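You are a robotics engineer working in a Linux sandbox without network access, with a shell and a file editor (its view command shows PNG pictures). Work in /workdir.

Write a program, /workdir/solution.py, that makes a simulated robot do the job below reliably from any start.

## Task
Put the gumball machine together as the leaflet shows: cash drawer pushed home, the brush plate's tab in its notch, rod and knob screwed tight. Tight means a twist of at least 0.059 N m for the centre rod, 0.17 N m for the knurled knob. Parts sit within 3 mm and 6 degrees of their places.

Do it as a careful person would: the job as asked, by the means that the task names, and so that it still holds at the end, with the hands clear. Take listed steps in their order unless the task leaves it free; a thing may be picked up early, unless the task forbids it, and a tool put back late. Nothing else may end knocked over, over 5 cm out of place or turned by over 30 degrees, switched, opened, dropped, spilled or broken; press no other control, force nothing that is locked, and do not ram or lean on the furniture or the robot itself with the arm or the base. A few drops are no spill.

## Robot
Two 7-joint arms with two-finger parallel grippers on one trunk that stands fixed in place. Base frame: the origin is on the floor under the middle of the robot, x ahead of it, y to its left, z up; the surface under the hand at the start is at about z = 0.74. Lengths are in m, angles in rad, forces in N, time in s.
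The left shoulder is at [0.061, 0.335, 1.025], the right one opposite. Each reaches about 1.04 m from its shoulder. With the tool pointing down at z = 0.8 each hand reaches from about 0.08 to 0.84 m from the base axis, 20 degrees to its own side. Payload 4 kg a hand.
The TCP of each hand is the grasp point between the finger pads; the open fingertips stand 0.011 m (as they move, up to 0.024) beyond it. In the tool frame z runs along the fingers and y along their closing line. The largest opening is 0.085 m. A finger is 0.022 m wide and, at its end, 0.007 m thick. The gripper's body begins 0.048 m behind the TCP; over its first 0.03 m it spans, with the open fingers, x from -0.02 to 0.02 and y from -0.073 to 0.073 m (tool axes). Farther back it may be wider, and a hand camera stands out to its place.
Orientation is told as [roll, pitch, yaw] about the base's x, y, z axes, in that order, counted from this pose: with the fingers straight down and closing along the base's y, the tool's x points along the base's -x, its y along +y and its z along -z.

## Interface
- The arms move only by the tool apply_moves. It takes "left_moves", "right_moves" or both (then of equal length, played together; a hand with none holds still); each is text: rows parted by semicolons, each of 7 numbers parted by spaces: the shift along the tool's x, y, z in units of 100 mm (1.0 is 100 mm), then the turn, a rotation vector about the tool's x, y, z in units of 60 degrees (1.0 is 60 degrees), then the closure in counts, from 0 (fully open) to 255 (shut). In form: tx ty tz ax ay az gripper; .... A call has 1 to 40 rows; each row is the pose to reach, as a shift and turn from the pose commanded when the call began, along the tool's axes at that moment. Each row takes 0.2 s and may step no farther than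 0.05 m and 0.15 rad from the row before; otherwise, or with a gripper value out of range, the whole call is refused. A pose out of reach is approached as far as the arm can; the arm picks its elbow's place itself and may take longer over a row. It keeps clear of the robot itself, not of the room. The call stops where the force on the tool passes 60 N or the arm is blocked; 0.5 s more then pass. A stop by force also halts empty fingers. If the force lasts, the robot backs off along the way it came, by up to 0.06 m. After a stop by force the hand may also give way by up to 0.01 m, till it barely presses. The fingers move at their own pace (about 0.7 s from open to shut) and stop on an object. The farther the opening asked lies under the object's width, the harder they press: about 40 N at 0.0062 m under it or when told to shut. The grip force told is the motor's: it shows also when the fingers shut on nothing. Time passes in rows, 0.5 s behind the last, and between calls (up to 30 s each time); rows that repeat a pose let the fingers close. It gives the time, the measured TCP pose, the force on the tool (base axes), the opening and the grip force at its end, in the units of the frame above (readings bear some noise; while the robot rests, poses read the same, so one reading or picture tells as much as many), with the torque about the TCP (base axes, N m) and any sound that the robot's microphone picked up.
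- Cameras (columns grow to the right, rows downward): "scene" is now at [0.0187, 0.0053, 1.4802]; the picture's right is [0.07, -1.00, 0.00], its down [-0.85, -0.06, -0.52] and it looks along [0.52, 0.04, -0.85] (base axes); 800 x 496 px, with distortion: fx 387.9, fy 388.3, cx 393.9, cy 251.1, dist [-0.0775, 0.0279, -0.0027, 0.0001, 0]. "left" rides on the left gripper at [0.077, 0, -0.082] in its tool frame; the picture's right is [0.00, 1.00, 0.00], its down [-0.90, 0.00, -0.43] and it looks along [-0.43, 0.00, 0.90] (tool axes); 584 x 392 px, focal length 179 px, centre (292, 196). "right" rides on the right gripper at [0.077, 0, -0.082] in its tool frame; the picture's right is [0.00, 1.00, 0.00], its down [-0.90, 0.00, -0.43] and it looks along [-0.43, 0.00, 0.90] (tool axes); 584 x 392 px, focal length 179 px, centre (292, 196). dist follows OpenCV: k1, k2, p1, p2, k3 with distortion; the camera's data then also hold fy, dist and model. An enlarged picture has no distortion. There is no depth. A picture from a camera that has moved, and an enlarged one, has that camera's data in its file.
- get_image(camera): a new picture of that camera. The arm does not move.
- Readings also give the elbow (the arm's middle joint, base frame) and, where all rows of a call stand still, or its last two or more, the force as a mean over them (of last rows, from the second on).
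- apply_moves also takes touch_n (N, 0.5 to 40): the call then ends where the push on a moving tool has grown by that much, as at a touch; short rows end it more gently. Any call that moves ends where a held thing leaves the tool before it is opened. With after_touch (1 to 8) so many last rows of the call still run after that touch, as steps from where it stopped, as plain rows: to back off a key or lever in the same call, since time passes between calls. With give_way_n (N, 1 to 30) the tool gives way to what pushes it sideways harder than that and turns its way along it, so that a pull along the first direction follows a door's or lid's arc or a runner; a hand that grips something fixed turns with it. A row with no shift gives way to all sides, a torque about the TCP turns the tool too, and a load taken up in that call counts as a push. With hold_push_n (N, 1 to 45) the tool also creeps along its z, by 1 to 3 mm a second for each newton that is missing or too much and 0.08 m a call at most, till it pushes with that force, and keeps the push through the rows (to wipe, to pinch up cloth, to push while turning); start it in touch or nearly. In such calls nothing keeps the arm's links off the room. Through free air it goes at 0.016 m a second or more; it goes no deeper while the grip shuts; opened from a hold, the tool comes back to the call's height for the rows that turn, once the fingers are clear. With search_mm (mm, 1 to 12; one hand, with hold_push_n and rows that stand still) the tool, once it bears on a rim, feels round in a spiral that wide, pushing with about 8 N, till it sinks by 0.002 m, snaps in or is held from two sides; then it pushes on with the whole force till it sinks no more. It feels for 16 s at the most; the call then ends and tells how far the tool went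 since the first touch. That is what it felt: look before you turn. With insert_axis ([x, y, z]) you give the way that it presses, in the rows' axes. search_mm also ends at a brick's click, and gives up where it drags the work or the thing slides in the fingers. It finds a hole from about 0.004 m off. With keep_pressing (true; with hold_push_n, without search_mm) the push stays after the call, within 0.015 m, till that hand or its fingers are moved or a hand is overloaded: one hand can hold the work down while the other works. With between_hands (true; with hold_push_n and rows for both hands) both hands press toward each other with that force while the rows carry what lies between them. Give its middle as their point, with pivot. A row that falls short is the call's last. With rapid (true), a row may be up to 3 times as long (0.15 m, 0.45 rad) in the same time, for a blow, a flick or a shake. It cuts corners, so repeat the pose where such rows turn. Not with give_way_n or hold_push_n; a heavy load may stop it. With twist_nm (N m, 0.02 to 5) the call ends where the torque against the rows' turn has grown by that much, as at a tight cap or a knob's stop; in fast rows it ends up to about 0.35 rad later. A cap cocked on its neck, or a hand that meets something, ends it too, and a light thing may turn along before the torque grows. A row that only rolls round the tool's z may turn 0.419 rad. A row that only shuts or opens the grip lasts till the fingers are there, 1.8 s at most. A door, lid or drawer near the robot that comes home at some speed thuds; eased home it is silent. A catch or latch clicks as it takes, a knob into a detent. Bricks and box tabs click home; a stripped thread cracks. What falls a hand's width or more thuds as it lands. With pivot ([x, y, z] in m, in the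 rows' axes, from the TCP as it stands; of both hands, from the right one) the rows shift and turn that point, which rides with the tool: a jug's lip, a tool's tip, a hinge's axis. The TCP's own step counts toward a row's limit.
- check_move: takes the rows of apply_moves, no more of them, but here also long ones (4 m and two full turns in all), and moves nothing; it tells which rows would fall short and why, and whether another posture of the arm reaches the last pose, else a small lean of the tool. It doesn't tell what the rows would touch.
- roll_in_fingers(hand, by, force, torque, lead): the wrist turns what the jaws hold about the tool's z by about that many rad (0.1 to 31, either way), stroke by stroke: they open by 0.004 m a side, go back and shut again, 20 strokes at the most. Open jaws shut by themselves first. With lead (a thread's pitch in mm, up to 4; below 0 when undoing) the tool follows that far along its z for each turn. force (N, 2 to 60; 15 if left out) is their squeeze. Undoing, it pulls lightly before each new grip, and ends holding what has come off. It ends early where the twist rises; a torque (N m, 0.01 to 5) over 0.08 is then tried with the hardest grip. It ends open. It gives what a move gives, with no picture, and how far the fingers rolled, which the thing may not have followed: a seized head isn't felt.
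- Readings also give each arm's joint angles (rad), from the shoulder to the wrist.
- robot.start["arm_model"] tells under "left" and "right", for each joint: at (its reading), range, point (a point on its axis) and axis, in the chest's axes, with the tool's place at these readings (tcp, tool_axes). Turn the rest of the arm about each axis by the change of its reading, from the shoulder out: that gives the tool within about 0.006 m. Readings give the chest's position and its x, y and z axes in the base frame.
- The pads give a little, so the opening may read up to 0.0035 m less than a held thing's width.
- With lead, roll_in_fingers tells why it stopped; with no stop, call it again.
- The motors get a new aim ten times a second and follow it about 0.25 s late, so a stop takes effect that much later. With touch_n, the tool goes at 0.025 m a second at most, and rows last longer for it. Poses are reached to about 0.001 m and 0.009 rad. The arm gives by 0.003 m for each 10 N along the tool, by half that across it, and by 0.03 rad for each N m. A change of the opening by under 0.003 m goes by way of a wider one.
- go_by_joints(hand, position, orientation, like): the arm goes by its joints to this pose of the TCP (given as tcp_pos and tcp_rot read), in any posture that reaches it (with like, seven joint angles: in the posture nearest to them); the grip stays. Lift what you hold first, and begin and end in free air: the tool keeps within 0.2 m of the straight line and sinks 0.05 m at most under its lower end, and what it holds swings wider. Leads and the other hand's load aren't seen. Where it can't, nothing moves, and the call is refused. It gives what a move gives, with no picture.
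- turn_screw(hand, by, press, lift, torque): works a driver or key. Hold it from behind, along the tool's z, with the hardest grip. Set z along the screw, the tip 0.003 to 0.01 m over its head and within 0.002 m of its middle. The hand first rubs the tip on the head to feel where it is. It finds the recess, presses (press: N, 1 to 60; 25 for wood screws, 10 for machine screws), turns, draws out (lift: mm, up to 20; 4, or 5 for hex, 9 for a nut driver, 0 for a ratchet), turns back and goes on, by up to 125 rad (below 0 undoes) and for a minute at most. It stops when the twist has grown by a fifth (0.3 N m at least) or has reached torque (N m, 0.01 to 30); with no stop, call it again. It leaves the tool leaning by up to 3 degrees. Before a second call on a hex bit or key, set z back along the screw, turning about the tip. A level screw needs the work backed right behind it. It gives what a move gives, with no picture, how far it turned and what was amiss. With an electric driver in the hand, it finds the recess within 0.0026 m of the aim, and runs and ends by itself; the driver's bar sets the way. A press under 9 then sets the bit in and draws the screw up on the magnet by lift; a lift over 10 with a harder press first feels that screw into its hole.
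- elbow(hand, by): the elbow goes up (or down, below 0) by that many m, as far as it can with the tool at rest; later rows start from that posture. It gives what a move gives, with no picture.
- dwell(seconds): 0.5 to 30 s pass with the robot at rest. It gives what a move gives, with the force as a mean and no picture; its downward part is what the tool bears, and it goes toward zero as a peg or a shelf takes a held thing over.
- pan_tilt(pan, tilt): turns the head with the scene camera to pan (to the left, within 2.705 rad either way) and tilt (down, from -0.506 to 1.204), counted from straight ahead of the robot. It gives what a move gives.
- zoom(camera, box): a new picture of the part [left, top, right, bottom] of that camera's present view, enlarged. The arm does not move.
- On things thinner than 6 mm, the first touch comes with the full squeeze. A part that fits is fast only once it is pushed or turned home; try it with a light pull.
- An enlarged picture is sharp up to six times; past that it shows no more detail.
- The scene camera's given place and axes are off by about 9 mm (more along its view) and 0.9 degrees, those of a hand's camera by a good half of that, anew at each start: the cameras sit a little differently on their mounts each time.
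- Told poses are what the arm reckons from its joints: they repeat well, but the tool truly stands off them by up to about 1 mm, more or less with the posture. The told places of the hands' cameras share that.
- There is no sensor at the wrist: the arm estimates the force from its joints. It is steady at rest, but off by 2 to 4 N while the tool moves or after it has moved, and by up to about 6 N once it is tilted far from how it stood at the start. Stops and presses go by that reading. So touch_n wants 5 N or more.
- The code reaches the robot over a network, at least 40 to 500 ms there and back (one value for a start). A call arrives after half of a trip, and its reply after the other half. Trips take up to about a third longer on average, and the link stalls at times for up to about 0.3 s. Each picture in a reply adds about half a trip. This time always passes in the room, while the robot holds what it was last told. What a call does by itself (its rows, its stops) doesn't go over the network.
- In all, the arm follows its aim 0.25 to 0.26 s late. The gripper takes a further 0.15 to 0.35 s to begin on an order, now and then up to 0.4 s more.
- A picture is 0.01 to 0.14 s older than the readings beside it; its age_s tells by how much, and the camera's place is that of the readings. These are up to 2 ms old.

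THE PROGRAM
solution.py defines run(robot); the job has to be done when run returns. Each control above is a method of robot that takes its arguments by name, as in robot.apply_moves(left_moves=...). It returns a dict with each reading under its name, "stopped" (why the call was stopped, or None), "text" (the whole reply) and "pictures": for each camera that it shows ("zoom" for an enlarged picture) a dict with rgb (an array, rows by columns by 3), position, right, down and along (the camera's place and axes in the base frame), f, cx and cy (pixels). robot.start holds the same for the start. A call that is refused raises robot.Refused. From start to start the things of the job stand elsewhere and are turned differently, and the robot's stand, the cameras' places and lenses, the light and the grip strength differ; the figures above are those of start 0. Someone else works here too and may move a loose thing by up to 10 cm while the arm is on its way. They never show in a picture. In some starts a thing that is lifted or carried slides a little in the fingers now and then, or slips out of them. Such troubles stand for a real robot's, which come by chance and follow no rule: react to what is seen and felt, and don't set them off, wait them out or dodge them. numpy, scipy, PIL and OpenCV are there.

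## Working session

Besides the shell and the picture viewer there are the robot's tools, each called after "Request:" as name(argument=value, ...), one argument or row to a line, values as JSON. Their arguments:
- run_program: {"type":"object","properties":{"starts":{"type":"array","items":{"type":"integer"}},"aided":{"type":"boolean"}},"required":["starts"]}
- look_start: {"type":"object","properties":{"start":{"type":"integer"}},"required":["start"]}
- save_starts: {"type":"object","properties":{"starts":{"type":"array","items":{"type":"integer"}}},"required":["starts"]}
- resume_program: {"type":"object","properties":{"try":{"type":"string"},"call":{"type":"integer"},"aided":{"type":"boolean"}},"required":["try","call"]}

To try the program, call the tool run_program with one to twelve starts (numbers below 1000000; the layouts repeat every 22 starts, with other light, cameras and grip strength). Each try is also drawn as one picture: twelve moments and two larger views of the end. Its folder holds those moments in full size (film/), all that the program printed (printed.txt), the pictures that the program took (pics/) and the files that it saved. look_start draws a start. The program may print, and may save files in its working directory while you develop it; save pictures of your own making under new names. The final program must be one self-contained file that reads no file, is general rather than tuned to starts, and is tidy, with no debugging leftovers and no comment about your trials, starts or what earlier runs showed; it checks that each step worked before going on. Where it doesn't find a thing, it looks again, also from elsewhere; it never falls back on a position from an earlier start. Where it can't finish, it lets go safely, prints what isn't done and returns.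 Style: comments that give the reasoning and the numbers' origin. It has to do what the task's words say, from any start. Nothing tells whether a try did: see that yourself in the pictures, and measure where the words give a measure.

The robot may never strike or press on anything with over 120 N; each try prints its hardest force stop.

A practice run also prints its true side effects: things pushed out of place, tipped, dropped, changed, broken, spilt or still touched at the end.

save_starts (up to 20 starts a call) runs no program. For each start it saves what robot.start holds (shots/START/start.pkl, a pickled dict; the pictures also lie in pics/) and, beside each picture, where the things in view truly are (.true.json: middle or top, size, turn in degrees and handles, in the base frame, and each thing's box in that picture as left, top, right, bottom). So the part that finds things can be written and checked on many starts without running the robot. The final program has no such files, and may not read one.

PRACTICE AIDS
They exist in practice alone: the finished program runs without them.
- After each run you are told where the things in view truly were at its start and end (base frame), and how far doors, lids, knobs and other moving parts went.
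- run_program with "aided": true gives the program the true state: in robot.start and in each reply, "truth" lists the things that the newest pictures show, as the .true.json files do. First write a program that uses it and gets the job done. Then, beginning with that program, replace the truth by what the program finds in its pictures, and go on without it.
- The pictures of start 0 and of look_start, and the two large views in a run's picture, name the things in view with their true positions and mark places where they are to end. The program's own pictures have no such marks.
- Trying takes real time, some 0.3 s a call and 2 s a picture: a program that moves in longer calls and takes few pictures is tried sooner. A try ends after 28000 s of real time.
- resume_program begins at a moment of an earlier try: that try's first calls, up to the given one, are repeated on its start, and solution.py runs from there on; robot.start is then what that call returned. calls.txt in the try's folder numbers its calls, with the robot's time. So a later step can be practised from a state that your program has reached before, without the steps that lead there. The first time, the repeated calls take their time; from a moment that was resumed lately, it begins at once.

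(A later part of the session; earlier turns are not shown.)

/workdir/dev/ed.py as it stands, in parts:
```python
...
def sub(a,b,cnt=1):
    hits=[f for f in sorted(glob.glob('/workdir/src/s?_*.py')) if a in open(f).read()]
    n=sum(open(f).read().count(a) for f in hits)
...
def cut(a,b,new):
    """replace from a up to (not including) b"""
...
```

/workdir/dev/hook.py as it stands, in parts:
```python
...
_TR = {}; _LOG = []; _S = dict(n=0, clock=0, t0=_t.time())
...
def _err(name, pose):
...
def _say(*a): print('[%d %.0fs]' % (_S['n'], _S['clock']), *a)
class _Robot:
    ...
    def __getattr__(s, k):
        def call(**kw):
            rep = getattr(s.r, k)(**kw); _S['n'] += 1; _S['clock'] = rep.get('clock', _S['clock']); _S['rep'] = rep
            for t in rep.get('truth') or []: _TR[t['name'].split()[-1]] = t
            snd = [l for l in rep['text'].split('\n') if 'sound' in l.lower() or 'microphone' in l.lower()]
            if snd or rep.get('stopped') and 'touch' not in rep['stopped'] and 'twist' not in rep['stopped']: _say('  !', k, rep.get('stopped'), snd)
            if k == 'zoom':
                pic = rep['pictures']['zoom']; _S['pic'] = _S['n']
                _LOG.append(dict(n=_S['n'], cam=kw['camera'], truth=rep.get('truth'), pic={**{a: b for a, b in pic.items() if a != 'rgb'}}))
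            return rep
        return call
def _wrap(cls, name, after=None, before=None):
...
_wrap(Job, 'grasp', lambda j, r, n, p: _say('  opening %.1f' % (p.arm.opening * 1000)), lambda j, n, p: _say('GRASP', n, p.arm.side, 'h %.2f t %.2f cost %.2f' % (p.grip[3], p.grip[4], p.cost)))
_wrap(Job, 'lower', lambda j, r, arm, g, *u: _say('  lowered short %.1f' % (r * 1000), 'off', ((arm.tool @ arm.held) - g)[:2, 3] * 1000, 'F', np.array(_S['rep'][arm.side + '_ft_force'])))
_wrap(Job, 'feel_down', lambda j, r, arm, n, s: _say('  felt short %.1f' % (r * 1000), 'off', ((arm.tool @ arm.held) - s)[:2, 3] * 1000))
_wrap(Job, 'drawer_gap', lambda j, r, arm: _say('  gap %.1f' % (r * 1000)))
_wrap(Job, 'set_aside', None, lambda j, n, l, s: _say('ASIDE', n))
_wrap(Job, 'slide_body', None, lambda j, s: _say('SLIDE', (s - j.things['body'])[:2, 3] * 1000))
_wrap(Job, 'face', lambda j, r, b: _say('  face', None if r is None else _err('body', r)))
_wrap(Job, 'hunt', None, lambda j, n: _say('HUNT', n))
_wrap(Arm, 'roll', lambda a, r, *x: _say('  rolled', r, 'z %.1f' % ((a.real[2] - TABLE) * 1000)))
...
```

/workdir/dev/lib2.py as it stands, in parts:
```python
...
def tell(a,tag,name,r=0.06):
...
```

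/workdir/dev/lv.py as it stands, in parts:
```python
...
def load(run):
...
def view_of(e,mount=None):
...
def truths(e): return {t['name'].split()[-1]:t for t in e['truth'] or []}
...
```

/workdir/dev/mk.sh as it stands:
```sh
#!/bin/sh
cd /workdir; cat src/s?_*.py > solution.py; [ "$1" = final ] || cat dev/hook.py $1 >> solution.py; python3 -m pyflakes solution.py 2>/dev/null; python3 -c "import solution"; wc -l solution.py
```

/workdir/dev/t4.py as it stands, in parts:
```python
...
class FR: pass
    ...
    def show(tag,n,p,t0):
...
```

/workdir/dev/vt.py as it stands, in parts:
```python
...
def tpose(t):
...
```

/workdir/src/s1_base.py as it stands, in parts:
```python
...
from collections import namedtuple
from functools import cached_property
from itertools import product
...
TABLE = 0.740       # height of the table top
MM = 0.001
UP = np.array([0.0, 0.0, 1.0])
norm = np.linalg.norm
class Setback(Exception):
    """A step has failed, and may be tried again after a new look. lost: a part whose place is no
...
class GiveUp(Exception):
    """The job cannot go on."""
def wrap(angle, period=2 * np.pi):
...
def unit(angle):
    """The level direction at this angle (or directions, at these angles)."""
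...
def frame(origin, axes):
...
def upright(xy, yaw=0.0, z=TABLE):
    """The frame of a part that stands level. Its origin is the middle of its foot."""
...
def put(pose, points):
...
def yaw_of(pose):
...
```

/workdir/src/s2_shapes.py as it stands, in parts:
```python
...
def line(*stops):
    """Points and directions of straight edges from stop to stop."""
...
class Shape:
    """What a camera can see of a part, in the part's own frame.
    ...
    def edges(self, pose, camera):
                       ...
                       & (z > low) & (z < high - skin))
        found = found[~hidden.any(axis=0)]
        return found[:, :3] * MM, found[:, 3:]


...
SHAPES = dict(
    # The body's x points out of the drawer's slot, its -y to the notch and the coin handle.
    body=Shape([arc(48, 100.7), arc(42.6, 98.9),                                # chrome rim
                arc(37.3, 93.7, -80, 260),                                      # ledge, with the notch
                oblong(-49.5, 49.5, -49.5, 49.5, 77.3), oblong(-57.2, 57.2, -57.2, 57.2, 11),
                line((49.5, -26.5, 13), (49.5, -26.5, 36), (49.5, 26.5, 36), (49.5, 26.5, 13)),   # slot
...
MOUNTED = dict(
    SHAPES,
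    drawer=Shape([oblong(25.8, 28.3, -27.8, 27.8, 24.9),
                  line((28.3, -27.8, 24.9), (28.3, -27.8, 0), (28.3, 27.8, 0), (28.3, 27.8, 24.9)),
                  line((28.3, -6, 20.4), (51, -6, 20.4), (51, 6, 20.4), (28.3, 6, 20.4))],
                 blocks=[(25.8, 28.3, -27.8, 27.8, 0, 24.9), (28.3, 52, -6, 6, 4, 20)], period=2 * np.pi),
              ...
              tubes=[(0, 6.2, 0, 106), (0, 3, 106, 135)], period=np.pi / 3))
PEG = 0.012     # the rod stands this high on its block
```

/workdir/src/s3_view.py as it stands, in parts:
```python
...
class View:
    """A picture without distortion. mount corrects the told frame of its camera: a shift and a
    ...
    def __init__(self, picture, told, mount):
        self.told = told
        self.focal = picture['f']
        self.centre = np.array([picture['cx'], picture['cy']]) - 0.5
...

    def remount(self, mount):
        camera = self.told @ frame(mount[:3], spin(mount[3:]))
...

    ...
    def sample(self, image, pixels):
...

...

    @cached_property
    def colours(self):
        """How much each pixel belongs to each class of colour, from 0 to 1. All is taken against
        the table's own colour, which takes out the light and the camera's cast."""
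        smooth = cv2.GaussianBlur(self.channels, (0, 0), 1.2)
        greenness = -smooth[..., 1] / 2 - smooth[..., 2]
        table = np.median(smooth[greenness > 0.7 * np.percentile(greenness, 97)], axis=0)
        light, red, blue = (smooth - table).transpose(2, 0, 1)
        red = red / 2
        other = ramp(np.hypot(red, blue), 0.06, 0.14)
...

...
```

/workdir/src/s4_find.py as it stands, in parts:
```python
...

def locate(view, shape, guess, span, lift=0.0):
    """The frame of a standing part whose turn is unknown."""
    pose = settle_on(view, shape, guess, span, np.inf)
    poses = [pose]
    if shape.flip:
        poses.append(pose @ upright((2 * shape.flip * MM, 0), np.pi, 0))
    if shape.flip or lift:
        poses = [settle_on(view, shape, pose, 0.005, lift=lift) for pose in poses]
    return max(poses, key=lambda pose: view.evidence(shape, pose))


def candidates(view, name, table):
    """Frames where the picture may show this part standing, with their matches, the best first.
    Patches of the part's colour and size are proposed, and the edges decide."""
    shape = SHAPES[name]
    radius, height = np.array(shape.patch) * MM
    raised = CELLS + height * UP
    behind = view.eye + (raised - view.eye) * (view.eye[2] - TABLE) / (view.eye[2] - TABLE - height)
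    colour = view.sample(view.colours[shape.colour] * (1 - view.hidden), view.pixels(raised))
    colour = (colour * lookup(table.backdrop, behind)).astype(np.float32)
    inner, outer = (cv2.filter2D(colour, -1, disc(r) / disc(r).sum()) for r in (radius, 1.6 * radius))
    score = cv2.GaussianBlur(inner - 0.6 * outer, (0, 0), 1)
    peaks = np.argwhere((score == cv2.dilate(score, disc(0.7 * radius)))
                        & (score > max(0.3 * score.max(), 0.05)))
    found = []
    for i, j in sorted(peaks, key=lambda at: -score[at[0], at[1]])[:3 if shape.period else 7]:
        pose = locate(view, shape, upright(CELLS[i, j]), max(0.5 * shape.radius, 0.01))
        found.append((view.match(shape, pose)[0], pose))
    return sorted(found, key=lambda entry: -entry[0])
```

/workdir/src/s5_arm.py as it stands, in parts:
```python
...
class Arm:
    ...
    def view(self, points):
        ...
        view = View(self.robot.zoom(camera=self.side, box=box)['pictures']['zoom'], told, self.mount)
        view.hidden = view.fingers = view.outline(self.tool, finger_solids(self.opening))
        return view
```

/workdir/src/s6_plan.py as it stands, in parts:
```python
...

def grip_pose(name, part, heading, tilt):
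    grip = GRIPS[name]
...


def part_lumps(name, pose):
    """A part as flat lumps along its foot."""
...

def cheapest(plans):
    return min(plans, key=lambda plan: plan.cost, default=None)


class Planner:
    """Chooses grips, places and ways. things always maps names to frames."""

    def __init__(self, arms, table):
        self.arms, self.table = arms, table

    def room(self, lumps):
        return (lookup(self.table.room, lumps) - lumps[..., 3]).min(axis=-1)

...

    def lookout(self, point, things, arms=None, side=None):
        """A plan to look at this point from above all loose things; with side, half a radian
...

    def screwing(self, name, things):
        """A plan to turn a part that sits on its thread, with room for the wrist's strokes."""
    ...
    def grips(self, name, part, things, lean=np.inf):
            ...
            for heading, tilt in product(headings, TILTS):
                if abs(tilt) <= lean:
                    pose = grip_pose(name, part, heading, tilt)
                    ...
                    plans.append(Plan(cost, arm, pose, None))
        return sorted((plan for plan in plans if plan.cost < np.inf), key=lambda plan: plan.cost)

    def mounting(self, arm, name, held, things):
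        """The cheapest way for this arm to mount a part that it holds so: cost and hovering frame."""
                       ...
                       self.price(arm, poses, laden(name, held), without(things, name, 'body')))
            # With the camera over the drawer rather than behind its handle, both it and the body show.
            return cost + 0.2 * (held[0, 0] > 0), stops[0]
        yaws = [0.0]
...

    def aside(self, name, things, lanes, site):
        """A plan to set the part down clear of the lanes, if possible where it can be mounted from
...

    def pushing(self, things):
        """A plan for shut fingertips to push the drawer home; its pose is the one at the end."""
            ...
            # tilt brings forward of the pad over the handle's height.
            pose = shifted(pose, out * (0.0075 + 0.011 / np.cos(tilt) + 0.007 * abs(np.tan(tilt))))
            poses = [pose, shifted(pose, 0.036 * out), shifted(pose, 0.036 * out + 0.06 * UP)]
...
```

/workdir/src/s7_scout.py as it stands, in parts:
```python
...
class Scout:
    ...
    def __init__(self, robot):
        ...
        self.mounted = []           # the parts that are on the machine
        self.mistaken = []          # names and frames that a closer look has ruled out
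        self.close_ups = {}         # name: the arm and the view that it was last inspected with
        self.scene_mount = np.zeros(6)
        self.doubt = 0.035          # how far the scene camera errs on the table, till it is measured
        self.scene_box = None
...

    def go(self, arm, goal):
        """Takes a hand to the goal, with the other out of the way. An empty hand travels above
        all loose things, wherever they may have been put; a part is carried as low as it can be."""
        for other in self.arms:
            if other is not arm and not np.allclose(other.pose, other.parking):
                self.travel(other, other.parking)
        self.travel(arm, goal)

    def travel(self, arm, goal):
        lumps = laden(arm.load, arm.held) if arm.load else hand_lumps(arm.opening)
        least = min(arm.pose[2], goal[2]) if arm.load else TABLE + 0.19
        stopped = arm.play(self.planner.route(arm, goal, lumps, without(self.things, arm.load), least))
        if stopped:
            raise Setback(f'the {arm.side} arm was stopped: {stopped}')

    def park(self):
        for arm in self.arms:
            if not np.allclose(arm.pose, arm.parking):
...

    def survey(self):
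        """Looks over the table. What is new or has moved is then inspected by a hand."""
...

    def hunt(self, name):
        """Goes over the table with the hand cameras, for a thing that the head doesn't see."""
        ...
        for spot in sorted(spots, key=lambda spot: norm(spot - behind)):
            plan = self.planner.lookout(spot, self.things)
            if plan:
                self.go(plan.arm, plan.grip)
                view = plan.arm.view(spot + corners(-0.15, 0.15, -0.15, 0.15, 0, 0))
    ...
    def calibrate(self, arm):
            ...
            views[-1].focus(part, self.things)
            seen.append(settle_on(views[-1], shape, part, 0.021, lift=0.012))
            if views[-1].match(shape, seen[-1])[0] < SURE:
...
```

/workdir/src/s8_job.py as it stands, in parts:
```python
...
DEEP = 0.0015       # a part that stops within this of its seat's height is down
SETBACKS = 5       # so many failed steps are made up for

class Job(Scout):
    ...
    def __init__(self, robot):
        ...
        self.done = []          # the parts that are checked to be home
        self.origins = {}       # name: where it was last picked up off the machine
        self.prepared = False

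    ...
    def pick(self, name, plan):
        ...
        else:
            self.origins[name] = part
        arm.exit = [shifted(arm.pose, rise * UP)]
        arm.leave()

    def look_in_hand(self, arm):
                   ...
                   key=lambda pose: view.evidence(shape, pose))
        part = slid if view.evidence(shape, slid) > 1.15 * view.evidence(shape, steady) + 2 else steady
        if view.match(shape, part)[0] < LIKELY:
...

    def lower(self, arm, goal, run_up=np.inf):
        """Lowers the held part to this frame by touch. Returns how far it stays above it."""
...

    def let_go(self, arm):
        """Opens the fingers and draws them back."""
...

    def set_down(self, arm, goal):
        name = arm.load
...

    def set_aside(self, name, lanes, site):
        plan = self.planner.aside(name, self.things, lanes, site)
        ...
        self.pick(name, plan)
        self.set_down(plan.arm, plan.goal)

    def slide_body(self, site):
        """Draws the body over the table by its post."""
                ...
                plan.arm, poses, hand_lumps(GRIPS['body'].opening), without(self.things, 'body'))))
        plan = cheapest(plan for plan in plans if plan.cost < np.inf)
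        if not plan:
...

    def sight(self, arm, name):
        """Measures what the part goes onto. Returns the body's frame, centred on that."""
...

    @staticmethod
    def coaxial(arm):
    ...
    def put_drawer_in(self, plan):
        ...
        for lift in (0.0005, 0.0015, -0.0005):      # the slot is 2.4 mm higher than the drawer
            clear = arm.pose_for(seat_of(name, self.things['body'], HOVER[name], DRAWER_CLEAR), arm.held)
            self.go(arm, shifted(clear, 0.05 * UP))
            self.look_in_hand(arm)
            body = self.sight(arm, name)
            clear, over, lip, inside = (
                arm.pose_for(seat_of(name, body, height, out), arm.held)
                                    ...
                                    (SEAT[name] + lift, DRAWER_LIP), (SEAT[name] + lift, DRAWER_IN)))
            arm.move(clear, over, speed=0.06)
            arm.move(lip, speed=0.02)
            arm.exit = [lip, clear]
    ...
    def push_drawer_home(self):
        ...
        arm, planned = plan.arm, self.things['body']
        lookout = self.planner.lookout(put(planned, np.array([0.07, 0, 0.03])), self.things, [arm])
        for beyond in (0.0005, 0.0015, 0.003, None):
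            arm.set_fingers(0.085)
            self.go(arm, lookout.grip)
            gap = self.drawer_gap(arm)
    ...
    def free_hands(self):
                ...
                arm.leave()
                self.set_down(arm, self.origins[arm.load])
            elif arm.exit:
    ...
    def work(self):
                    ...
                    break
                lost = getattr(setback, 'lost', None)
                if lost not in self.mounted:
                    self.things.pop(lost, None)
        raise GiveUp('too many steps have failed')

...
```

```bash
cd /workdir; cat > dev/p1.py <<'E'
exec(open('/workdir/dev/ed.py').read())
# foreshortened edges
sub('''        found = found[~hidden.any(axis=0)]
''','''        end_on = abs((rays * found[:, 3:]).sum(axis=1)) > 0.94
        found = found[~hidden.any(axis=0) & ~end_on]
''')
# full fine turn search
cut('def locate(','def candidates(','''def locate(view, shape, guess, span, lift=0.0):
    """The frame of a standing part whose turn is unknown."""
    pose = settle_on(view, shape, guess, span, np.inf)
    poses = [pose]
    if shape.flip:
        poses.append(pose @ upright((2 * shape.flip * MM, 0), np.pi, 0))
    if shape.flip or lift:
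        poses = [settle_on(view, shape, pose, 0.005, lift=lift) for pose in poses]
    return max(poses, key=lambda pose: view.evidence(shape, pose))


def turned_to_fit(view, shape, pose):
    """The frame with its turn searched anew: a small thing like the plate's tab only counts once
    the place is exact."""
    turns = steps(shape.period / 2, 1.5 * MM / shape.radius)
    pose = view.search(shape, [pose @ upright((0, 0), turn, 0) for turn in turns], np.zeros((1, 3)), 1.5 * MM)
    return view.fit(shape, pose, np.r_[SLIDE, TURN])


def front_of(view, body):
    """The body's frame with its four sides told apart, or None if the view doesn't tell. Seen from
    above, the chrome coin handle stands out before the table, which shows on both its flanks."""
    chrome = view.colours['other'] * (1 - view.colours['red'])
    sides, signs = [body @ upright((0, 0), i * np.pi / 2, 0) for i in range(4)], np.full(4, np.nan)
    for i, side in enumerate(sides):
        handle, flanks = (view.project(shape, side)[1] for shape in (HANDLE, FLANKS))
        if view.sample(1 - view.fingers, handle).sum() > 10:
            signs[i] = view.sample(chrome, handle).mean() - view.sample(chrome, flanks).sum() / max(len(flanks), 5)
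    likely, possible = np.flatnonzero(signs > 0.55), np.flatnonzero(~(signs < 0.2))
    return next((sides[found[0]] for found in (likely, possible) if len(found) == 1), None)


''')
sub('''PEG = 0.012 ''','''# The top of the body's coin handle, and the air on both sides of it.
HANDLE, FLANKS = (Shape([line((x0, y, 57.5), (x1, y, 57.5)) for x0, x1 in spans for y in (-64, -66, -68)],
                        tubes=SHAPES['body'].tubes, blocks=SHAPES['body'].blocks[:2])
                  for spans in ([(-17, 17)], [(-34, -22), (22, 34)]))
PEG = 0.012 ''')
E
python3 dev/p1.py; cat > dev/t9.py <<'E'
import sys; sys.argv=['x']+sys.argv[1:]
exec(open('/workdir/dev/lv.py').read())
B=SHAPES['body']
for run in ('020_start0','020_start1','020_start7','020_start10'):
    L=load(run)
    for n,e in L.items():
        if not e.get('fits'): continue
        name=e['fits'][0][0]
        if name not in truths(e): continue
        y=yaw_of(tpose(truths(e)[name])); T=e['fits'][0][2]
        if n<200 and name=='body' and e.get('why') in('close_up','grasp','calibrate'):
            v,pic=view_of(e)
            if v.match(B,T)[0]<.4: continue
            r=front_of(v,T); print(n,None if r is None else '%d'%np.degrees(wrap(yaw_of(r)-y)),end='; ')
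        if name=='plate' and e.get('why') in('close_up',):
            v,pic=view_of(e); t=time.time(); r=turned_to_fit(v,SHAPES[name],T); print('\nplate',run,n,np.degrees(wrap(yaw_of(r)-y)),time.time()-t)
        if name=='rod':
            v,pic=view_of(e); r=settle_on(v,SHAPES[name],e['things']['rod'],.009,np.inf); print('\nrod',n,v.match(SHAPES[name],r),(r-tpose(truths(e)[name]))[:3,3]*1000)
E
python3 dev/t9.py
```

```text
10 0; 13 None; 
plate 020_start0 32 0.27824542671966823 0.10049271583557129
108 0; 117 0; 121 0; 125 None; 129 None; 133 1; 180 0; 184 0; 188 None; 192 None; 196 1; 10 0; 14 None; 18 None; 
plate 020_start1 38 0.017148048396204412 0.09452986717224121
10 0; 14 None; 18 None; 
plate 020_start7 38 -0.061258279079102376 0.0992431640625
110 None; 119 0; 123 None; 127 None; 
rod 257 (np.float64(0.7217848832518592), np.float64(1.0)) [-0.384  1.234  0.   ]
10 0; 15 0; 
plate 020_start10 36 0.01658221395623917 0.09194493293762207
45 0; 48 0; 52 None; 55 None; 58 None; 61 0; 64 0; 68 None; 71 0; 75 0; 78 0; 81 0; 84 0; 108 0; 117 0; 120 0; 
```

```bash
cd /workdir; cat > dev/p2.py <<'E'
exec(open('/workdir/dev/ed.py').read())
# ---- View: lazy channels
cut('''        self.told = told
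''','    def remount(','''        self.rgb, self.told, self.focal = picture['rgb'], told, picture['f']
        self.centre = np.array([picture['cx'], picture['cy']]) - 0.5
        self.size = np.array(self.rgb.shape[1::-1])
        self.hidden = self.fingers = np.zeros(self.rgb.shape[:2], np.uint8)
        self.fields = {}
        self.remount(mount)

''')
sub('''    @cached_property
    def colours(self):''','''    @cached_property
    def channels(self):
        """Light and two hues. Logarithms make contrasts independent of the light. Red counts
        double: glass and chrome differ from the green table by little else."""
        red, green, blue = np.log(self.rgb.astype(np.float32) + 16).transpose(2, 0, 1)
        return np.dstack([(red + green + blue) / 3, 2 * (red - green), blue - green])

    @cached_property
    def colours(self):''')
# ---- Arm
sub('''        view.hidden = view.fingers = view.outline(self.tool, finger_solids(self.opening))
        return view
''','''        view.hidden = view.fingers = view.outline(self.tool, finger_solids(self.opening))
        return view

    def shadow(self, view, tool):
        """A mask of what the held part hides in a view, with the tool at this frame."""
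        return view.outline(tool @ self.held, SHAPES[self.load].solids if self.load != 'globe' else [])

    def would_see(self, pose, shape, place):
        """The share of a shape's edges that would show past fingers and load from this pose."""
        tool = tool_frame(pose)
        view = View(self.whole_picture, tool @ self.camera, self.mount)
        view.hidden = view.outline(tool, finger_solids(self.opening)) | self.shadow(view, tool)
        return view.sample(1 - view.hidden, view.project(shape, place)[1]).mean()
''')
# ---- planner
cut('def grip_pose(','def part_lumps(','''def standoff(tilt):
    """How far out on the drawer's handle a leaning finger has to go to keep off the drawer's
    front, which stands 13 mm over the handle's middle."""
    return max(0.013 * abs(np.tan(tilt)) + 0.012 / np.cos(tilt) - 0.0135, 0)


def grip_pose(name, part, heading, tilt):
    grip = GRIPS[name]
    middle = put(part, np.add(grip.point, [standoff(tilt) * (name == 'drawer'), 0, 0]))
    # The pads are 22 mm wide, so a tilt lowers one corner.
    height = grip.low - grip.point[2] + fingertip(grip.width) * np.cos(tilt) + 0.011 * abs(np.sin(tilt))
    return np.r_[middle + height * (UP - np.tan(tilt) * unit(heading)), heading, tilt, 0]


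''')
sub("pose = shifted(pose, out * (0.0075 + 0.011 / np.cos(tilt) + 0.007 * abs(np.tan(tilt))))",
    "pose = shifted(pose, out * (0.0075 + 0.011 / np.cos(tilt) + 0.007 * abs(np.tan(tilt)) - standoff(tilt)))")
cut('    def lookout(self','    def screwing(','''    def lookouts(self, point, things, arms=None):
        """Plans to look at this point from above all loose things, each from another side; the
        best first."""
        plans = []
        for arm, turn in product(arms or self.arms, (0, 0.7, -0.7)):
            poses = [look_pose(point, arm.azimuth(point) + turn, tilt, max(z - point[2], 0.1))
                     for tilt, z in product((0.25, 0.5, 0.7, 0.9), (0.94, 1.03))]
            unparking = 0.1 * np.allclose(arm.pose, arm.parking)
            plans.append(cheapest(Plan(self.price(arm, [pose], hand_lumps(0.085), things) + pose[2] + unparking,
                                       arm, pose, None) for pose in poses))
        return ranked(plans)

    def sighting(self, arm, hover, base, things):
        """A pose near the hovering one, from which the camera sees the base past the held part."""
        lumps, others, options = laden(arm.load, arm.held), without(things, arm.load), []
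        for back, side, rise in product((0.045, 0.025), (0, 0.08, -0.08, 0.14, -0.14), (0.005, 0.04, 0.08)):
            shift = rise * UP - back * unit(hover[3]) + side * unit(hover[3] + np.pi / 2)
            pose = shifted(hover, shift)
            if self.price(arm, [pose], lumps, others) < np.inf:
                hidden = 1 - arm.would_see(pose, MOUNTED[base], things[base])
                options.append(Plan(norm(shift) + hidden ** 3, arm, pose, None))
        return cheapest(options).grip if options else hover

''')
sub('''def cheapest(plans):
    return min(plans, key=lambda plan: plan.cost, default=None)
''','''def cheapest(plans):
    return min(plans, key=lambda plan: plan.cost, default=None)


def ranked(plans):
    """The plans that are possible, the best first."""
    return sorted((plan for plan in plans if plan.cost < np.inf), key=lambda plan: plan.cost)


def best_of(plans):
    return next(iter(ranked(plans)), None)
''')
sub("cheapest(plan for plan in plans if plan.cost < np.inf)","best_of(plans)",0)
sub('''        return sorted((plan for plan in plans if plan.cost < np.inf), key=lambda plan: plan.cost)

    def mounting(''','''        return ranked(plans)

    def mounting(''')
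sub("                if abs(tilt) <= lean:","                if abs(tilt) <= lean and (name != 'drawer' or standoff(tilt) < 0.01):")
sub("return cost + 0.2 * (held[0, 0] > 0), stops[0]","return cost + 0.4 * (held[0, 0] > 0), stops[0]")
sub("# With the camera over the drawer rather than behind its handle, both it and the body show.","# From behind the handle, the camera sees little of the drawer.")
cut('    def aside(self','    def pushing(','''    def spots(self, name, things):
        """Places on the table for a part, and how much room it has at each."""
        radius = SHAPES[name].radius
        spots = CELLS[::5, ::5][self.table.top[::5, ::5] > radius + 0.02]
        lumps = np.c_[spots, np.tile([radius, 0], (len(spots), 1))][:, None]
        return spots, np.minimum(gaps(lumps, things), lookup(self.table.room, spots) - radius - 0.01)

    def placings(self, arm, name, held, spot, things):
        """Plans to set a part, held so, down at this spot; the best first."""
        plans, unturned = [], arm.pose_for(upright(spot), held)[3]
        for turn in (0, 0.6, -0.6, 1.2, -1.2, 1.9, -1.9):
            goal = upright(spot, arm.azimuth(spot) + turn - unturned, spot[2])
            pose = arm.pose_for(goal, held)
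            poses = [pose, backed(pose, BACK), shifted(pose, RAISE * UP)]
            plans.append(Plan(self.price(arm, poses, hand_lumps(GRIPS[name].opening), things), arm, pose, goal))
        return ranked(plans)

    def refuge(self, arm, things, taken):
        """A plan to be rid of the held part, near where it came from but not at the places taken."""
        name, others = arm.load, without(things, arm.load)
        if name == 'rod':
            return best_of(self.placings(arm, name, arm.held, put(things['block'], PEG * UP), others))
        spots, free = self.spots(name, others)
        for place in taken:
            free[norm(spots - place, axis=1) < 0.12] = 0
        cost = norm(spots - things[name][:3, 3], axis=1) + 12 * np.maximum(0.05 - free, 0)
        plans = (best_of(self.placings(arm, name, arm.held, spots[i], others))
                 for i in np.argsort(cost) if free[i] > 0.012)
        return next(filter(None, plans), None)

    def aside(self, name, things, lanes, site):
        """A plan to set the part down clear of the lanes, if possible where it can be mounted from
        once the body stands at the site."""
        part, shape, others = things[name], SHAPES[name], without(things, name)
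        spots, free = self.spots(name, others)
        free = np.minimum(free, self.spots(name, {'body': site})[1] - 0.01)
        if len(lanes):
            beside = norm(spots[:, None, :2] - lanes[:, :2], axis=2) - lanes[:, 3] - shape.radius
            free = np.minimum(free, np.maximum(beside, lanes[:, 2] - lanes[:, 4] - TABLE - shape.height).min(axis=1))
        # A spot is good if it is near, roomy and at an easy reach for an arm that can mount the part.
        helpers = [arm for arm, _ in self.mounters(name, site)] or self.arms
        strain = np.min([abs(norm(spots[:, :2] - arm.shoulder[:2], axis=1) - 0.53) for arm in helpers], axis=0)
        way = norm(spots[:, :2] - part[:2, 3], axis=1)
        cost = way + 12 * np.maximum(0.05 - free, 0) + 6 * np.maximum(strain - 0.11, 0)
        grips = {}
        for plan in self.grips(name, part, things):
            grips.setdefault((plan.arm.side, plan.grip[4], plan.grip[3] * bool(GRIPS[name].headings)), plan)
        grips = list(grips.values())
        grips = [plan for plan in grips if plan.cost < grips[0].cost + 0.5][:8]
        # What blocks the drawer now is cleared away before its turn.
        later = {'body': site} if len(lanes) else {**others, 'body': site}
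        plans, stopgap = [], None
        for i in [i for i in np.argsort(cost) if free[i] > 0.022]:
            if plans and cost[i] + grips[0].cost > cheapest(plans).cost or len(plans) > 5:
                break
            for plan in grips:
                placings = self.placings(plan.arm, name, np.linalg.inv(tool_frame(plan.grip)) @ part, spots[i], others)
                for placing in placings[:None if GRIPS[name].headings else 1]:
                    option = plan._replace(cost=plan.cost + placing.cost + cost[i], goal=placing.goal)
                    stopgap = stopgap or (option if way[i] > 0.04 else None)
                    onward = self.direct(name, placing.goal, later)
                    if onward:
                        plans.append(option._replace(cost=option.cost + onward.cost))
        return cheapest(plans) or stopgap

''')
# ---- scout
sub("""        self.mistaken = [] ""","""        self.doubted = set()        # the things that may no longer be at their frames
        self.mistaken = [] """)
sub('self.doubt = 0.035          #','self.scene_error = 0.035    #')
import re,glob
for f in glob.glob('/workdir/src/s?_*.py'):
    s=open(f).read(); open(f,'w').write(re.sub(r'self\.doubt\b','self.scene_error',s))
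cut('    def go(self, arm, goal):','    def park(self):','''    def go(self, arm, goal):
        """Takes a hand to the goal, with the other out of the way. An empty hand travels above
        all loose things, wherever they may have been put; a part is carried as low as it can be."""
        for other in self.arms:
            if other is not arm and not np.allclose(other.pose, other.parking):
                self.travel(other, other.parking)
        self.travel(arm, goal)

    def travel(self, arm, goal):
        lumps = laden(arm.load, arm.held) if arm.load else hand_lumps(arm.opening)
        least = min(arm.pose[2], goal[2]) if arm.load else TABLE + 0.19
        stopped = arm.play(self.planner.route(arm, goal, lumps, without(self.things, arm.load), least))
        if stopped:
            arm.exit = [arm.in_reach(shifted(arm.pose, 0.08 * UP))]
            raise Setback(f'the {arm.side} arm was stopped: {stopped}')

''')
cut('    def survey(self):','    def hunt(self','''    def doubt(self, name):
        """Has a thing looked for at the next survey. Till then it is still steered round."""
        name = 'body' if name in self.mounted else 'block' if name == 'rod' else name
        self.doubted.add(name)
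        self.mistaken = [entry for entry in self.mistaken if entry[0] != name]

    def survey(self):
        """Looks over the table. What is new, has moved or is in doubt is then inspected by a hand."""
        view = self.scene_view()
        self.chart(view)
        known, news = dict(self.things), {}
        for name in SEARCH:
            shape, match = SHAPES[name], 0
            if name in self.mounted:
                continue
            if name in known:
                view.focus(known[name], self.things)
                match = view.match(shape, settle_on(view, shape, known[name], 0.003 + self.scene_error))[0]
            news[name] = self.guesses(view, name, max(LIKELY, match + 0.1)) if match < SURE else []
            if name in self.doubted and name in known:
                news[name].append(known[name])
            if news[name]:
                self.note(name, news[name][0])
        if any(news.values()):
            self.chart(view)
        for name, poses in news.items():
            if not any(self.inspect(name, pose) for pose in poses):
                if name in known:
                    self.note(name, known[name])
                else:
                    self.things.pop(name, None)
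                if name in self.doubted or name not in known:
                    self.hunt(name)

    def inspect(self, name, guess):
        """Has a hand look at the thing from above. Returns whether it is there."""
        shape, span = SHAPES[name], 0.012 + self.scene_error
        for plan in self.planner.lookouts(put(guess, shape.height * UP), self.things):
            self.go(plan.arm, plan.grip)
            view = plan.arm.view(surroundings(shape, guess, span))
            view.focus(guess, without(self.things, name, *self.mounted))
            # Till a camera's mount is measured, its height is off as well.
            pose = locate(view, shape, guess, span, 0.02 * (not plan.arm.calibrated))
            if view.match(shape, pose)[0] < SURE:
                break
            if name in ('body', 'plate'):
                pose = front_of(view, pose) if name == 'body' else turned_to_fit(view, shape, pose)
            if pose is not None:
                self.note(name, upright(pose[:2, 3], yaw_of(pose), guess[2, 3]))
                self.close_ups[name] = (plan.arm, view)
                self.doubted.discard(name)
                return True
        self.mistaken.append((name, guess))
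        return False

''')
sub('''            plan = self.planner.lookout(spot, self.things)
            if plan:
''','''            for plan in self.planner.lookouts(spot, self.things)[:1]:
''')
sub("settle_on(views[-1], shape, part, 0.021, lift=0.012)","settle_on(views[-1], shape, part, 0.021, lift=0.02)")
# ---- job
sub('''        self.origins = {}       # name: where it was last picked up off the machine
''','')
sub('''        else:
            self.origins[name] = part
''','')
sub("1.15 * view.evidence(shape, steady) + 2","1.1 * view.evidence(shape, steady) + 6")
cut('    def lower(self','    def let_go(','''    def lower(self, arm, goal, run_up=np.inf, beyond=0.002):
        """Lowers the held part to this frame by touch. Returns how far it stays above it."""
        end = arm.pose_for(goal, arm.held)
        if arm.pose[2] - end[2] < run_up + MM or not arm.move(shifted(end, run_up * UP), touch=TOUCH + 2):
            arm.move(shifted(end, -beyond * UP), speed=0.012, touch=TOUCH)
        return (arm.tool @ arm.held)[2, 3] - goal[2, 3]

''')
cut('    def set_down(self','    def set_aside(','''    def set_down(self, arm, goal, height=RAISE):
        """Sets the held part down from this height. Returns whether the place was free."""
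        name = arm.load
        self.go(arm, arm.in_reach(shifted(arm.pose_for(goal, arm.held), height * UP)))
        with suppress(Setback):     # it is set down by touch all the same
            self.look_in_hand(arm)
        arm.exit = [arm.pose]
        if self.lower(arm, goal, 0.018) > 0.008:
            arm.leave()
            return False
        self.note(name, goal)
        self.let_go(arm)
        return True

    def put_back(self, arm):
        """Sets the held part down after a setback. If the machine may stand elsewhere now, the
        part comes down from above its height."""
        top = max(self.things[name][2, 3] + SHAPES[name].height for name in ('body', *self.mounted))
        height, taken = top - TABLE + 0.02 if 'body' in self.doubted else RAISE, []
        for _ in range(3):
            plan = self.planner.refuge(arm, self.things, taken)
            if not plan:
                break
            if 'body' in self.doubted:
                arm.move(arm.in_reach(np.r_[arm.pose[:2], max(plan.grip[2] + height, arm.pose[2]), arm.pose[3:]]))
            if self.set_down(arm, plan.goal, height):
                return
            taken.append(plan.goal[:3, 3])
        raise Setback(f'there is no free place for the {arm.load}')

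''')
sub('''        self.set_down(plan.arm, plan.goal)

    def slide_body''','''        if not self.set_down(plan.arm, plan.goal):
            raise Setback(f'something is in the way of the {name}')

    def slide_body''')
sub("from functools import","from contextlib import suppress\nfrom functools import")
cut('    def sight(self','    @staticmethod','''    def sight(self, arm, name, hover):
        """Carries the part near its hovering frame, and measures it and what it goes onto.
        Returns the body's frame, centred on that."""
        base = BASE.get(name, 'body')
        shape, known = MOUNTED[base], self.things[base]
        self.go(arm, self.planner.sighting(arm, arm.pose_for(hover, arm.held), base, self.things))
        self.look_in_hand(arm)
        view = arm.view(surroundings(shape, known, 0.008))
        view.focus(known, without(self.things, name))
        view.hidden |= arm.shadow(view, arm.tool)
        seen = settle_on(view, shape, known, 0.006, np.inf if base == 'rod' else 0.06)
        if view.match(shape, seen)[0] < SURE:
            raise Setback('the machine is no longer where it was', 'body')
        if base == 'body':
            self.note('body', seen)
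        return upright(seen[:2, 3], yaw_of(self.things['body']))

    def find_notch(self, arm, seat):
        """Lowers the plate till its tab just brushes the ledge, and swings it to and fro there.
        The tab has only a degree of play; pressed harder on the ledge, it would tip the plate."""
        def at(turn, depth):
            return seat @ upright((0, 0), turn, LEDGE - depth)

        if self.lower(arm, at(0, -0.0005), beyond=0) < DEEP:
            swings = [arm.pose_for(at(turn, depth), arm.held) for turn, depth in
                      zip((0, 0.05, -0.05, 0.05, -0.05, 0), np.linspace(-0.0005, 0.0015, 6))]
            arm.play([pose for a, b in zip(swings, swings[1:]) for pose in between(a, b, 1, 0.02)])

    def put_on(self, name, plan):
        """Lowers the held part over the machine's axis till it is seated, or bears on its thread."""
        arm, yaw = plan.arm, yaw_of(plan.goal) - yaw_of(self.things['body'])
        self.pick(name, plan)
        # A plate that has jammed has turned in the fingers, which its camera can't always see.
        for _ in range(1 if name == 'plate' else 3):
            base = self.sight(arm, name, seat_of(name, self.things['body'], HOVER[name], yaw=yaw))
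            if name == 'knob' and not self.coaxial(arm):
                raise Setback('the knob sits askew in the fingers')
            hover = arm.pose_for(seat_of(name, base, HOVER[name], yaw=yaw), arm.held)
            seat = seat_of(name, base, SEAT[name] + THREAD.get(name, 0), yaw=yaw)
            self.go(arm, hover)
            arm.exit = [hover]
            if name == 'plate':
                self.find_notch(arm, seat)
            short = self.lower(arm, seat, RUN_UP.get(name, np.inf))
            if short > DEEP and name not in ('plate', 'ring'):      # these two would only tip
                arm.press([arm.pose] * 2, 6, search_mm=3)
                short = (arm.tool @ arm.held)[2, 3] - seat[2, 3]
            if short < DEEP:
                self.things[name] = seat
                self.mounted.append(name)
                return
            arm.leave()
        raise Setback(f'the {name} does not go down')

''')
sub('''SETBACKS = 5 ''','''LEDGE = 0.0047      # how far the plate stays up with its tab beside the notch
SETBACKS = 5 ''')
cut('''            clear = arm.pose_for(seat_of(name, self.things['body'], HOVER[name], DRAWER_CLEAR), arm.held)
''','''            clear, over, lip, inside = (''','''            body = self.sight(arm, name, seat_of(name, self.things['body'], HOVER[name] + 0.03, DRAWER_CLEAR))
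''')
sub("            arm.move(clear, over, speed=0.06)\n","            self.go(arm, clear)\n            arm.move(over, speed=0.06)\n")
sub('''        lookout = self.planner.lookout(put(planned, np.array([0.07, 0, 0.03])), self.things, [arm])
''','''        lookouts = self.planner.lookouts(put(planned, np.array([0.07, 0, 0.03])), self.things, [arm])
''')
sub("self.go(arm, lookout.grip)","self.go(arm, lookouts[0].grip)")
sub("self.set_down(arm, self.origins[arm.load])","self.put_back(arm)")
cut('''                lost = getattr(setback, 'lost', None)''','''        raise GiveUp('too many''','''                if getattr(setback, 'lost', None):
                    self.doubt(setback.lost)
''')
E
python3 dev/p2.py && python3 - <<'E'
s=open('/workdir/dev/hook.py').read()
s=s.replace("""_wrap(Job, 'feel_down', lambda j, r, arm, n, s: _say('  felt short %.1f' % (r * 1000), 'off', ((arm.tool @ arm.held) - s)[:2, 3] * 1000))
""","""_wrap(Arm, 'press', lambda a, r, *x, **k: _say('  pressed, foot z %.1f' % (((a.tool @ a.held)[2, 3] - TABLE) * 1000)))
""")
s=s.replace("""_wrap(Job, 'face', lambda j, r, b: _say('  face', None if r is None else _err('body', r)))
""","""_wrap(Job, 'inspect', lambda j, r, n, g: (not r or n in ('body', 'plate')) and _say('  inspected', n, r, _err(n, j.things[n]) if r else ''))
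_wrap(Job, 'put_back', None, lambda j, a: _say('PUT BACK', a.load))
""")
s=s.replace("lambda j, r, arm, g, *u: _say('  lowered","lambda j, r, arm, g, *u, **k: _say('  lowered")
s=s.replace("'touch' not in rep['stopped']","'as much as was asked' not in rep['stopped']")
s=s.replace("""            for t in rep.get('truth') or []: _TR[t['name'].split()[-1]] = t
""","""            for t in rep.get('truth') or []:
                nm = t['name'].split()[-1]; old = _TR.get(nm); _TR[nm] = t
                if old and nm in SHAPES and nm not in _S.setdefault('handled', set()) and norm(np.subtract(old['centre'], t['centre'])) > .003:
                    _say('  MOVED', nm, np.subtract(t['centre'], old['centre']) * 1000, 'yaw', t['yaw'] - old['yaw'], 'tilt', t.get('tilt'))
                if k == 'zoom' and not any(a.load == nm for a in _S['job'].arms): _S.setdefault('handled', set()).discard(nm)
            for a in _S['job'].arms if 'job' in _S else []:
                if a.load: _S.setdefault('handled', set()).update([a.load] + (_S['job'].mounted if a.load == 'body' else []))
""")
open('/workdir/dev/hook.py','w').write(s)
E
sh dev/mk.sh; cat dev/t4.py
```

```text
1923 solution.py
exec(open('/workdir/dev/vt.py').read())
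maps=pickle.load(open('/workdir/dev/maps.pkl','rb'))
class FR: pass
for i in map(int,sys.argv[1:]):
    tb,parts,TR=maps[i]
    r=FR(); r.start=pickle.load(open(f'/workdir/shots/{i}/start.pkl','rb'))
    arms=[Arm(r,'left'),Arm(r,'right')]
    for a in arms: a.pose=a.parking
    P=Planner(arms,tb)
    things={n:TR.get(n,parts.get(n)) for n in SHAPES}
    things['block']=parts['block'].copy(); things['block'][:2,3]=TR['rod'][:2,3]
    t0=time.time()
    try:
        site,lanes,blockers=P.site(things)
    except GiveUp as e:
        print(i,e); continue
    print(i,'body',things['body'][:2,3],'yaw %.0f'%np.degrees(yaw_of(things['body'])),'shift',(site-things['body'])[:2,3],blockers,'%.1fs'%(time.time()-t0))
    def show(tag,n,p,t0):
        print('   ',tag,n,'NONE' if not p else '%s cost %.2f grip %s goal %s'%(p.arm.side,p.cost,p.grip[:5].round(2),p.goal[:2,3].round(2)),'%.1fs'%(time.time()-t0))
    for n in blockers:
        t0=time.time(); p=P.aside(n,things,lanes,site); show('aside',n,p,t0)
        if p: things[n]=p.goal
    if apart(site,things['body'])>0.001:
        g=P.grips('body',things['body'],things); print('    body grips',len(g),g[0].arm.side if g else None)
    things['body']=site
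    for n in ORDER:
        t0=time.time(); p=P.direct(n,things[n],things)
        if not p:
            p=P.aside(n,things,np.zeros((0,5)),site); show('aside',n,p,t0)
            if not p: continue
            things[n]=p.goal; t0=time.time(); p=P.direct(n,things[n],things)
        if not p or p.cost>0.6 or time.time()-t0>1: show('direct',n,p,t0)
        if p:
            things[n]=seat_of(n,site)
```

```bash
cd /workdir; (timeout 500 python3 dev/t4.py 0 1 2 3 4 5 > /tmp/a.txt 2>&1 &  timeout 500 python3 dev/t4.py 6 7 8 9 10 11 > /tmp/b.txt 2>&1; wait); cat /tmp/a.txt /tmp/b.txt | cut -c1-150
```

```text
0 body [0.647 0.008] yaw 161 shift [-0.1   0.06] ['wheel'] 2.0s
    aside wheel left cost 0.25 grip [ 0.52  0.02  0.78 -0.91  0.  ] goal [ 0.48 -0.06] 1.0s
    body grips 163 left
1 body [0.652 0.191] yaw 36 shift [0. 0.] [] 1.9s
    aside drawer right cost 2.48 grip [ 0.83 -0.15  0.77  0.49  0.45] goal [0.52 0.08] 0.5s
    direct drawer left cost 1.15 grip [0.56 0.09 0.77 0.14 0.15] goal [0.75 0.26] 0.0s
    direct wheel left cost 0.60 grip [ 0.81  0.11  0.78 -0.29  0.3 ] goal [0.65 0.19] 0.0s
2 body [0.609 0.074] yaw -21 shift [-0.08 -0.02] [] 1.6s
    body grips 186 left
    direct drawer right cost 0.64 grip [ 0.57 -0.09  0.77 -0.35  0.  ] goal [0.64 0.01] 0.0s
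    aside lid left cost 1.12 grip [ 0.76  0.04  0.78 -2.8  -0.3 ] goal [0.68 0.18] 0.5s
3 body [0.716 0.208] yaw -98 shift [-0.04 -0.02] [] 1.8s
    body grips 85 left
    direct drawer left cost 0.61 grip [ 0.51 -0.11  0.77 -0.77  0.  ] goal [0.66 0.07] 0.0s
    direct ring left cost 0.86 grip [ 0.76  0.07  0.76 -0.97  0.15] goal [0.68 0.19] 0.0s
    aside lid right cost 0.25 grip [ 0.71 -0.23  0.78  0.76  0.  ] goal [ 0.52 -0.1 ] 0.8s
4 body [0.659 0.185] yaw -42 shift [-0.06  0.02] [] 1.4s
    body grips 128 left
    direct drawer left cost 0.83 grip [ 0.47 -0.2   0.77 -3.16  0.  ] goal [0.69 0.13] 0.0s
    direct rod right cost 0.60 grip [ 0.71 -0.14  0.85 -0.02  0.3 ] goal [0.6  0.21] 0.0s
5 body [0.575 0.024] yaw -62 shift [-0.04 -0.02] [] 1.5s
    body grips 215 left
    aside ring left cost 1.12 grip [ 0.81 -0.    0.76 -0.42  0.45] goal [0.66 0.12] 0.4s
6 body [0.582 0.09 ] yaw 130 shift [0. 0.] ['wheel'] 1.8s
    aside wheel left cost 0.41 grip [ 0.43  0.19  0.78 -0.38  0.  ] goal [ 0.48 -0.22] 0.8s
7 body [0.686 0.102] yaw -165 shift [-0.06 -0.06] ['ring'] 2.3s
    aside ring left cost 0.07 grip [ 0.5   0.07  0.76 -0.54  0.  ] goal [0.48 0.14] 0.7s
    body grips 115 left
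    direct rod right cost 0.91 grip [ 0.82 -0.04  0.85  0.86  0.45] goal [0.63 0.04] 0.0s
    aside globe left cost 1.69 grip [ 0.83  0.2   0.87 -0.18  0.6 ] goal [0.68 0.24] 0.6s
    aside knob left cost 0.94 grip [ 0.57 -0.05  0.77 -2.13 -0.3 ] goal [ 0.52 -0.06] 0.5s
8 body [0.692 0.277] yaw 167 shift [0. 0.] [] 0.8s
    aside drawer right cost 1.08 grip [ 0.69 -0.04  0.77  0.03  0.  ] goal [ 0.54 -0.06] 1.2s
9 body [0.524 0.085] yaw -110 shift [0. 0.] [] 1.1s
    direct plate left cost 0.92 grip [0.46 0.35 0.77 1.61 0.  ] goal [0.52 0.08] 0.0s
    aside knob right cost 0.39 grip [ 0.75 -0.13  0.77  0.28  0.15] goal [ 0.68 -0.18] 0.3s
10 body [ 0.657 -0.05 ] yaw 38 shift [-0.12 -0.04] ['lid'] 1.7s
    aside lid left cost 0.14 grip [ 0.53 -0.13  0.78 -0.78  0.  ] goal [ 0.4  -0.18] 0.6s
    body grips 135 right
    direct drawer right cost 0.64 grip [ 0.46 -0.27  0.77  1.15  0.  ] goal [ 0.63 -0.02] 0.0s
    aside plate left cost 1.61 grip [0.83 0.21 0.77 0.38 0.3 ] goal [0.66 0.1 ] 0.4s
    aside globe right cost 2.21 grip [ 0.9  -0.02  0.86  0.36  0.75] goal [0.68 0.1 ] 0.5s
11 body [ 0.547 -0.023] yaw -60 shift [-0.04  0.  ] [] 2.2s
    body grips 228 left
    direct drawer right cost 1.12 grip [ 0.48 -0.35  0.77  2.29  0.  ] goal [ 0.57 -0.13] 0.0s
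```

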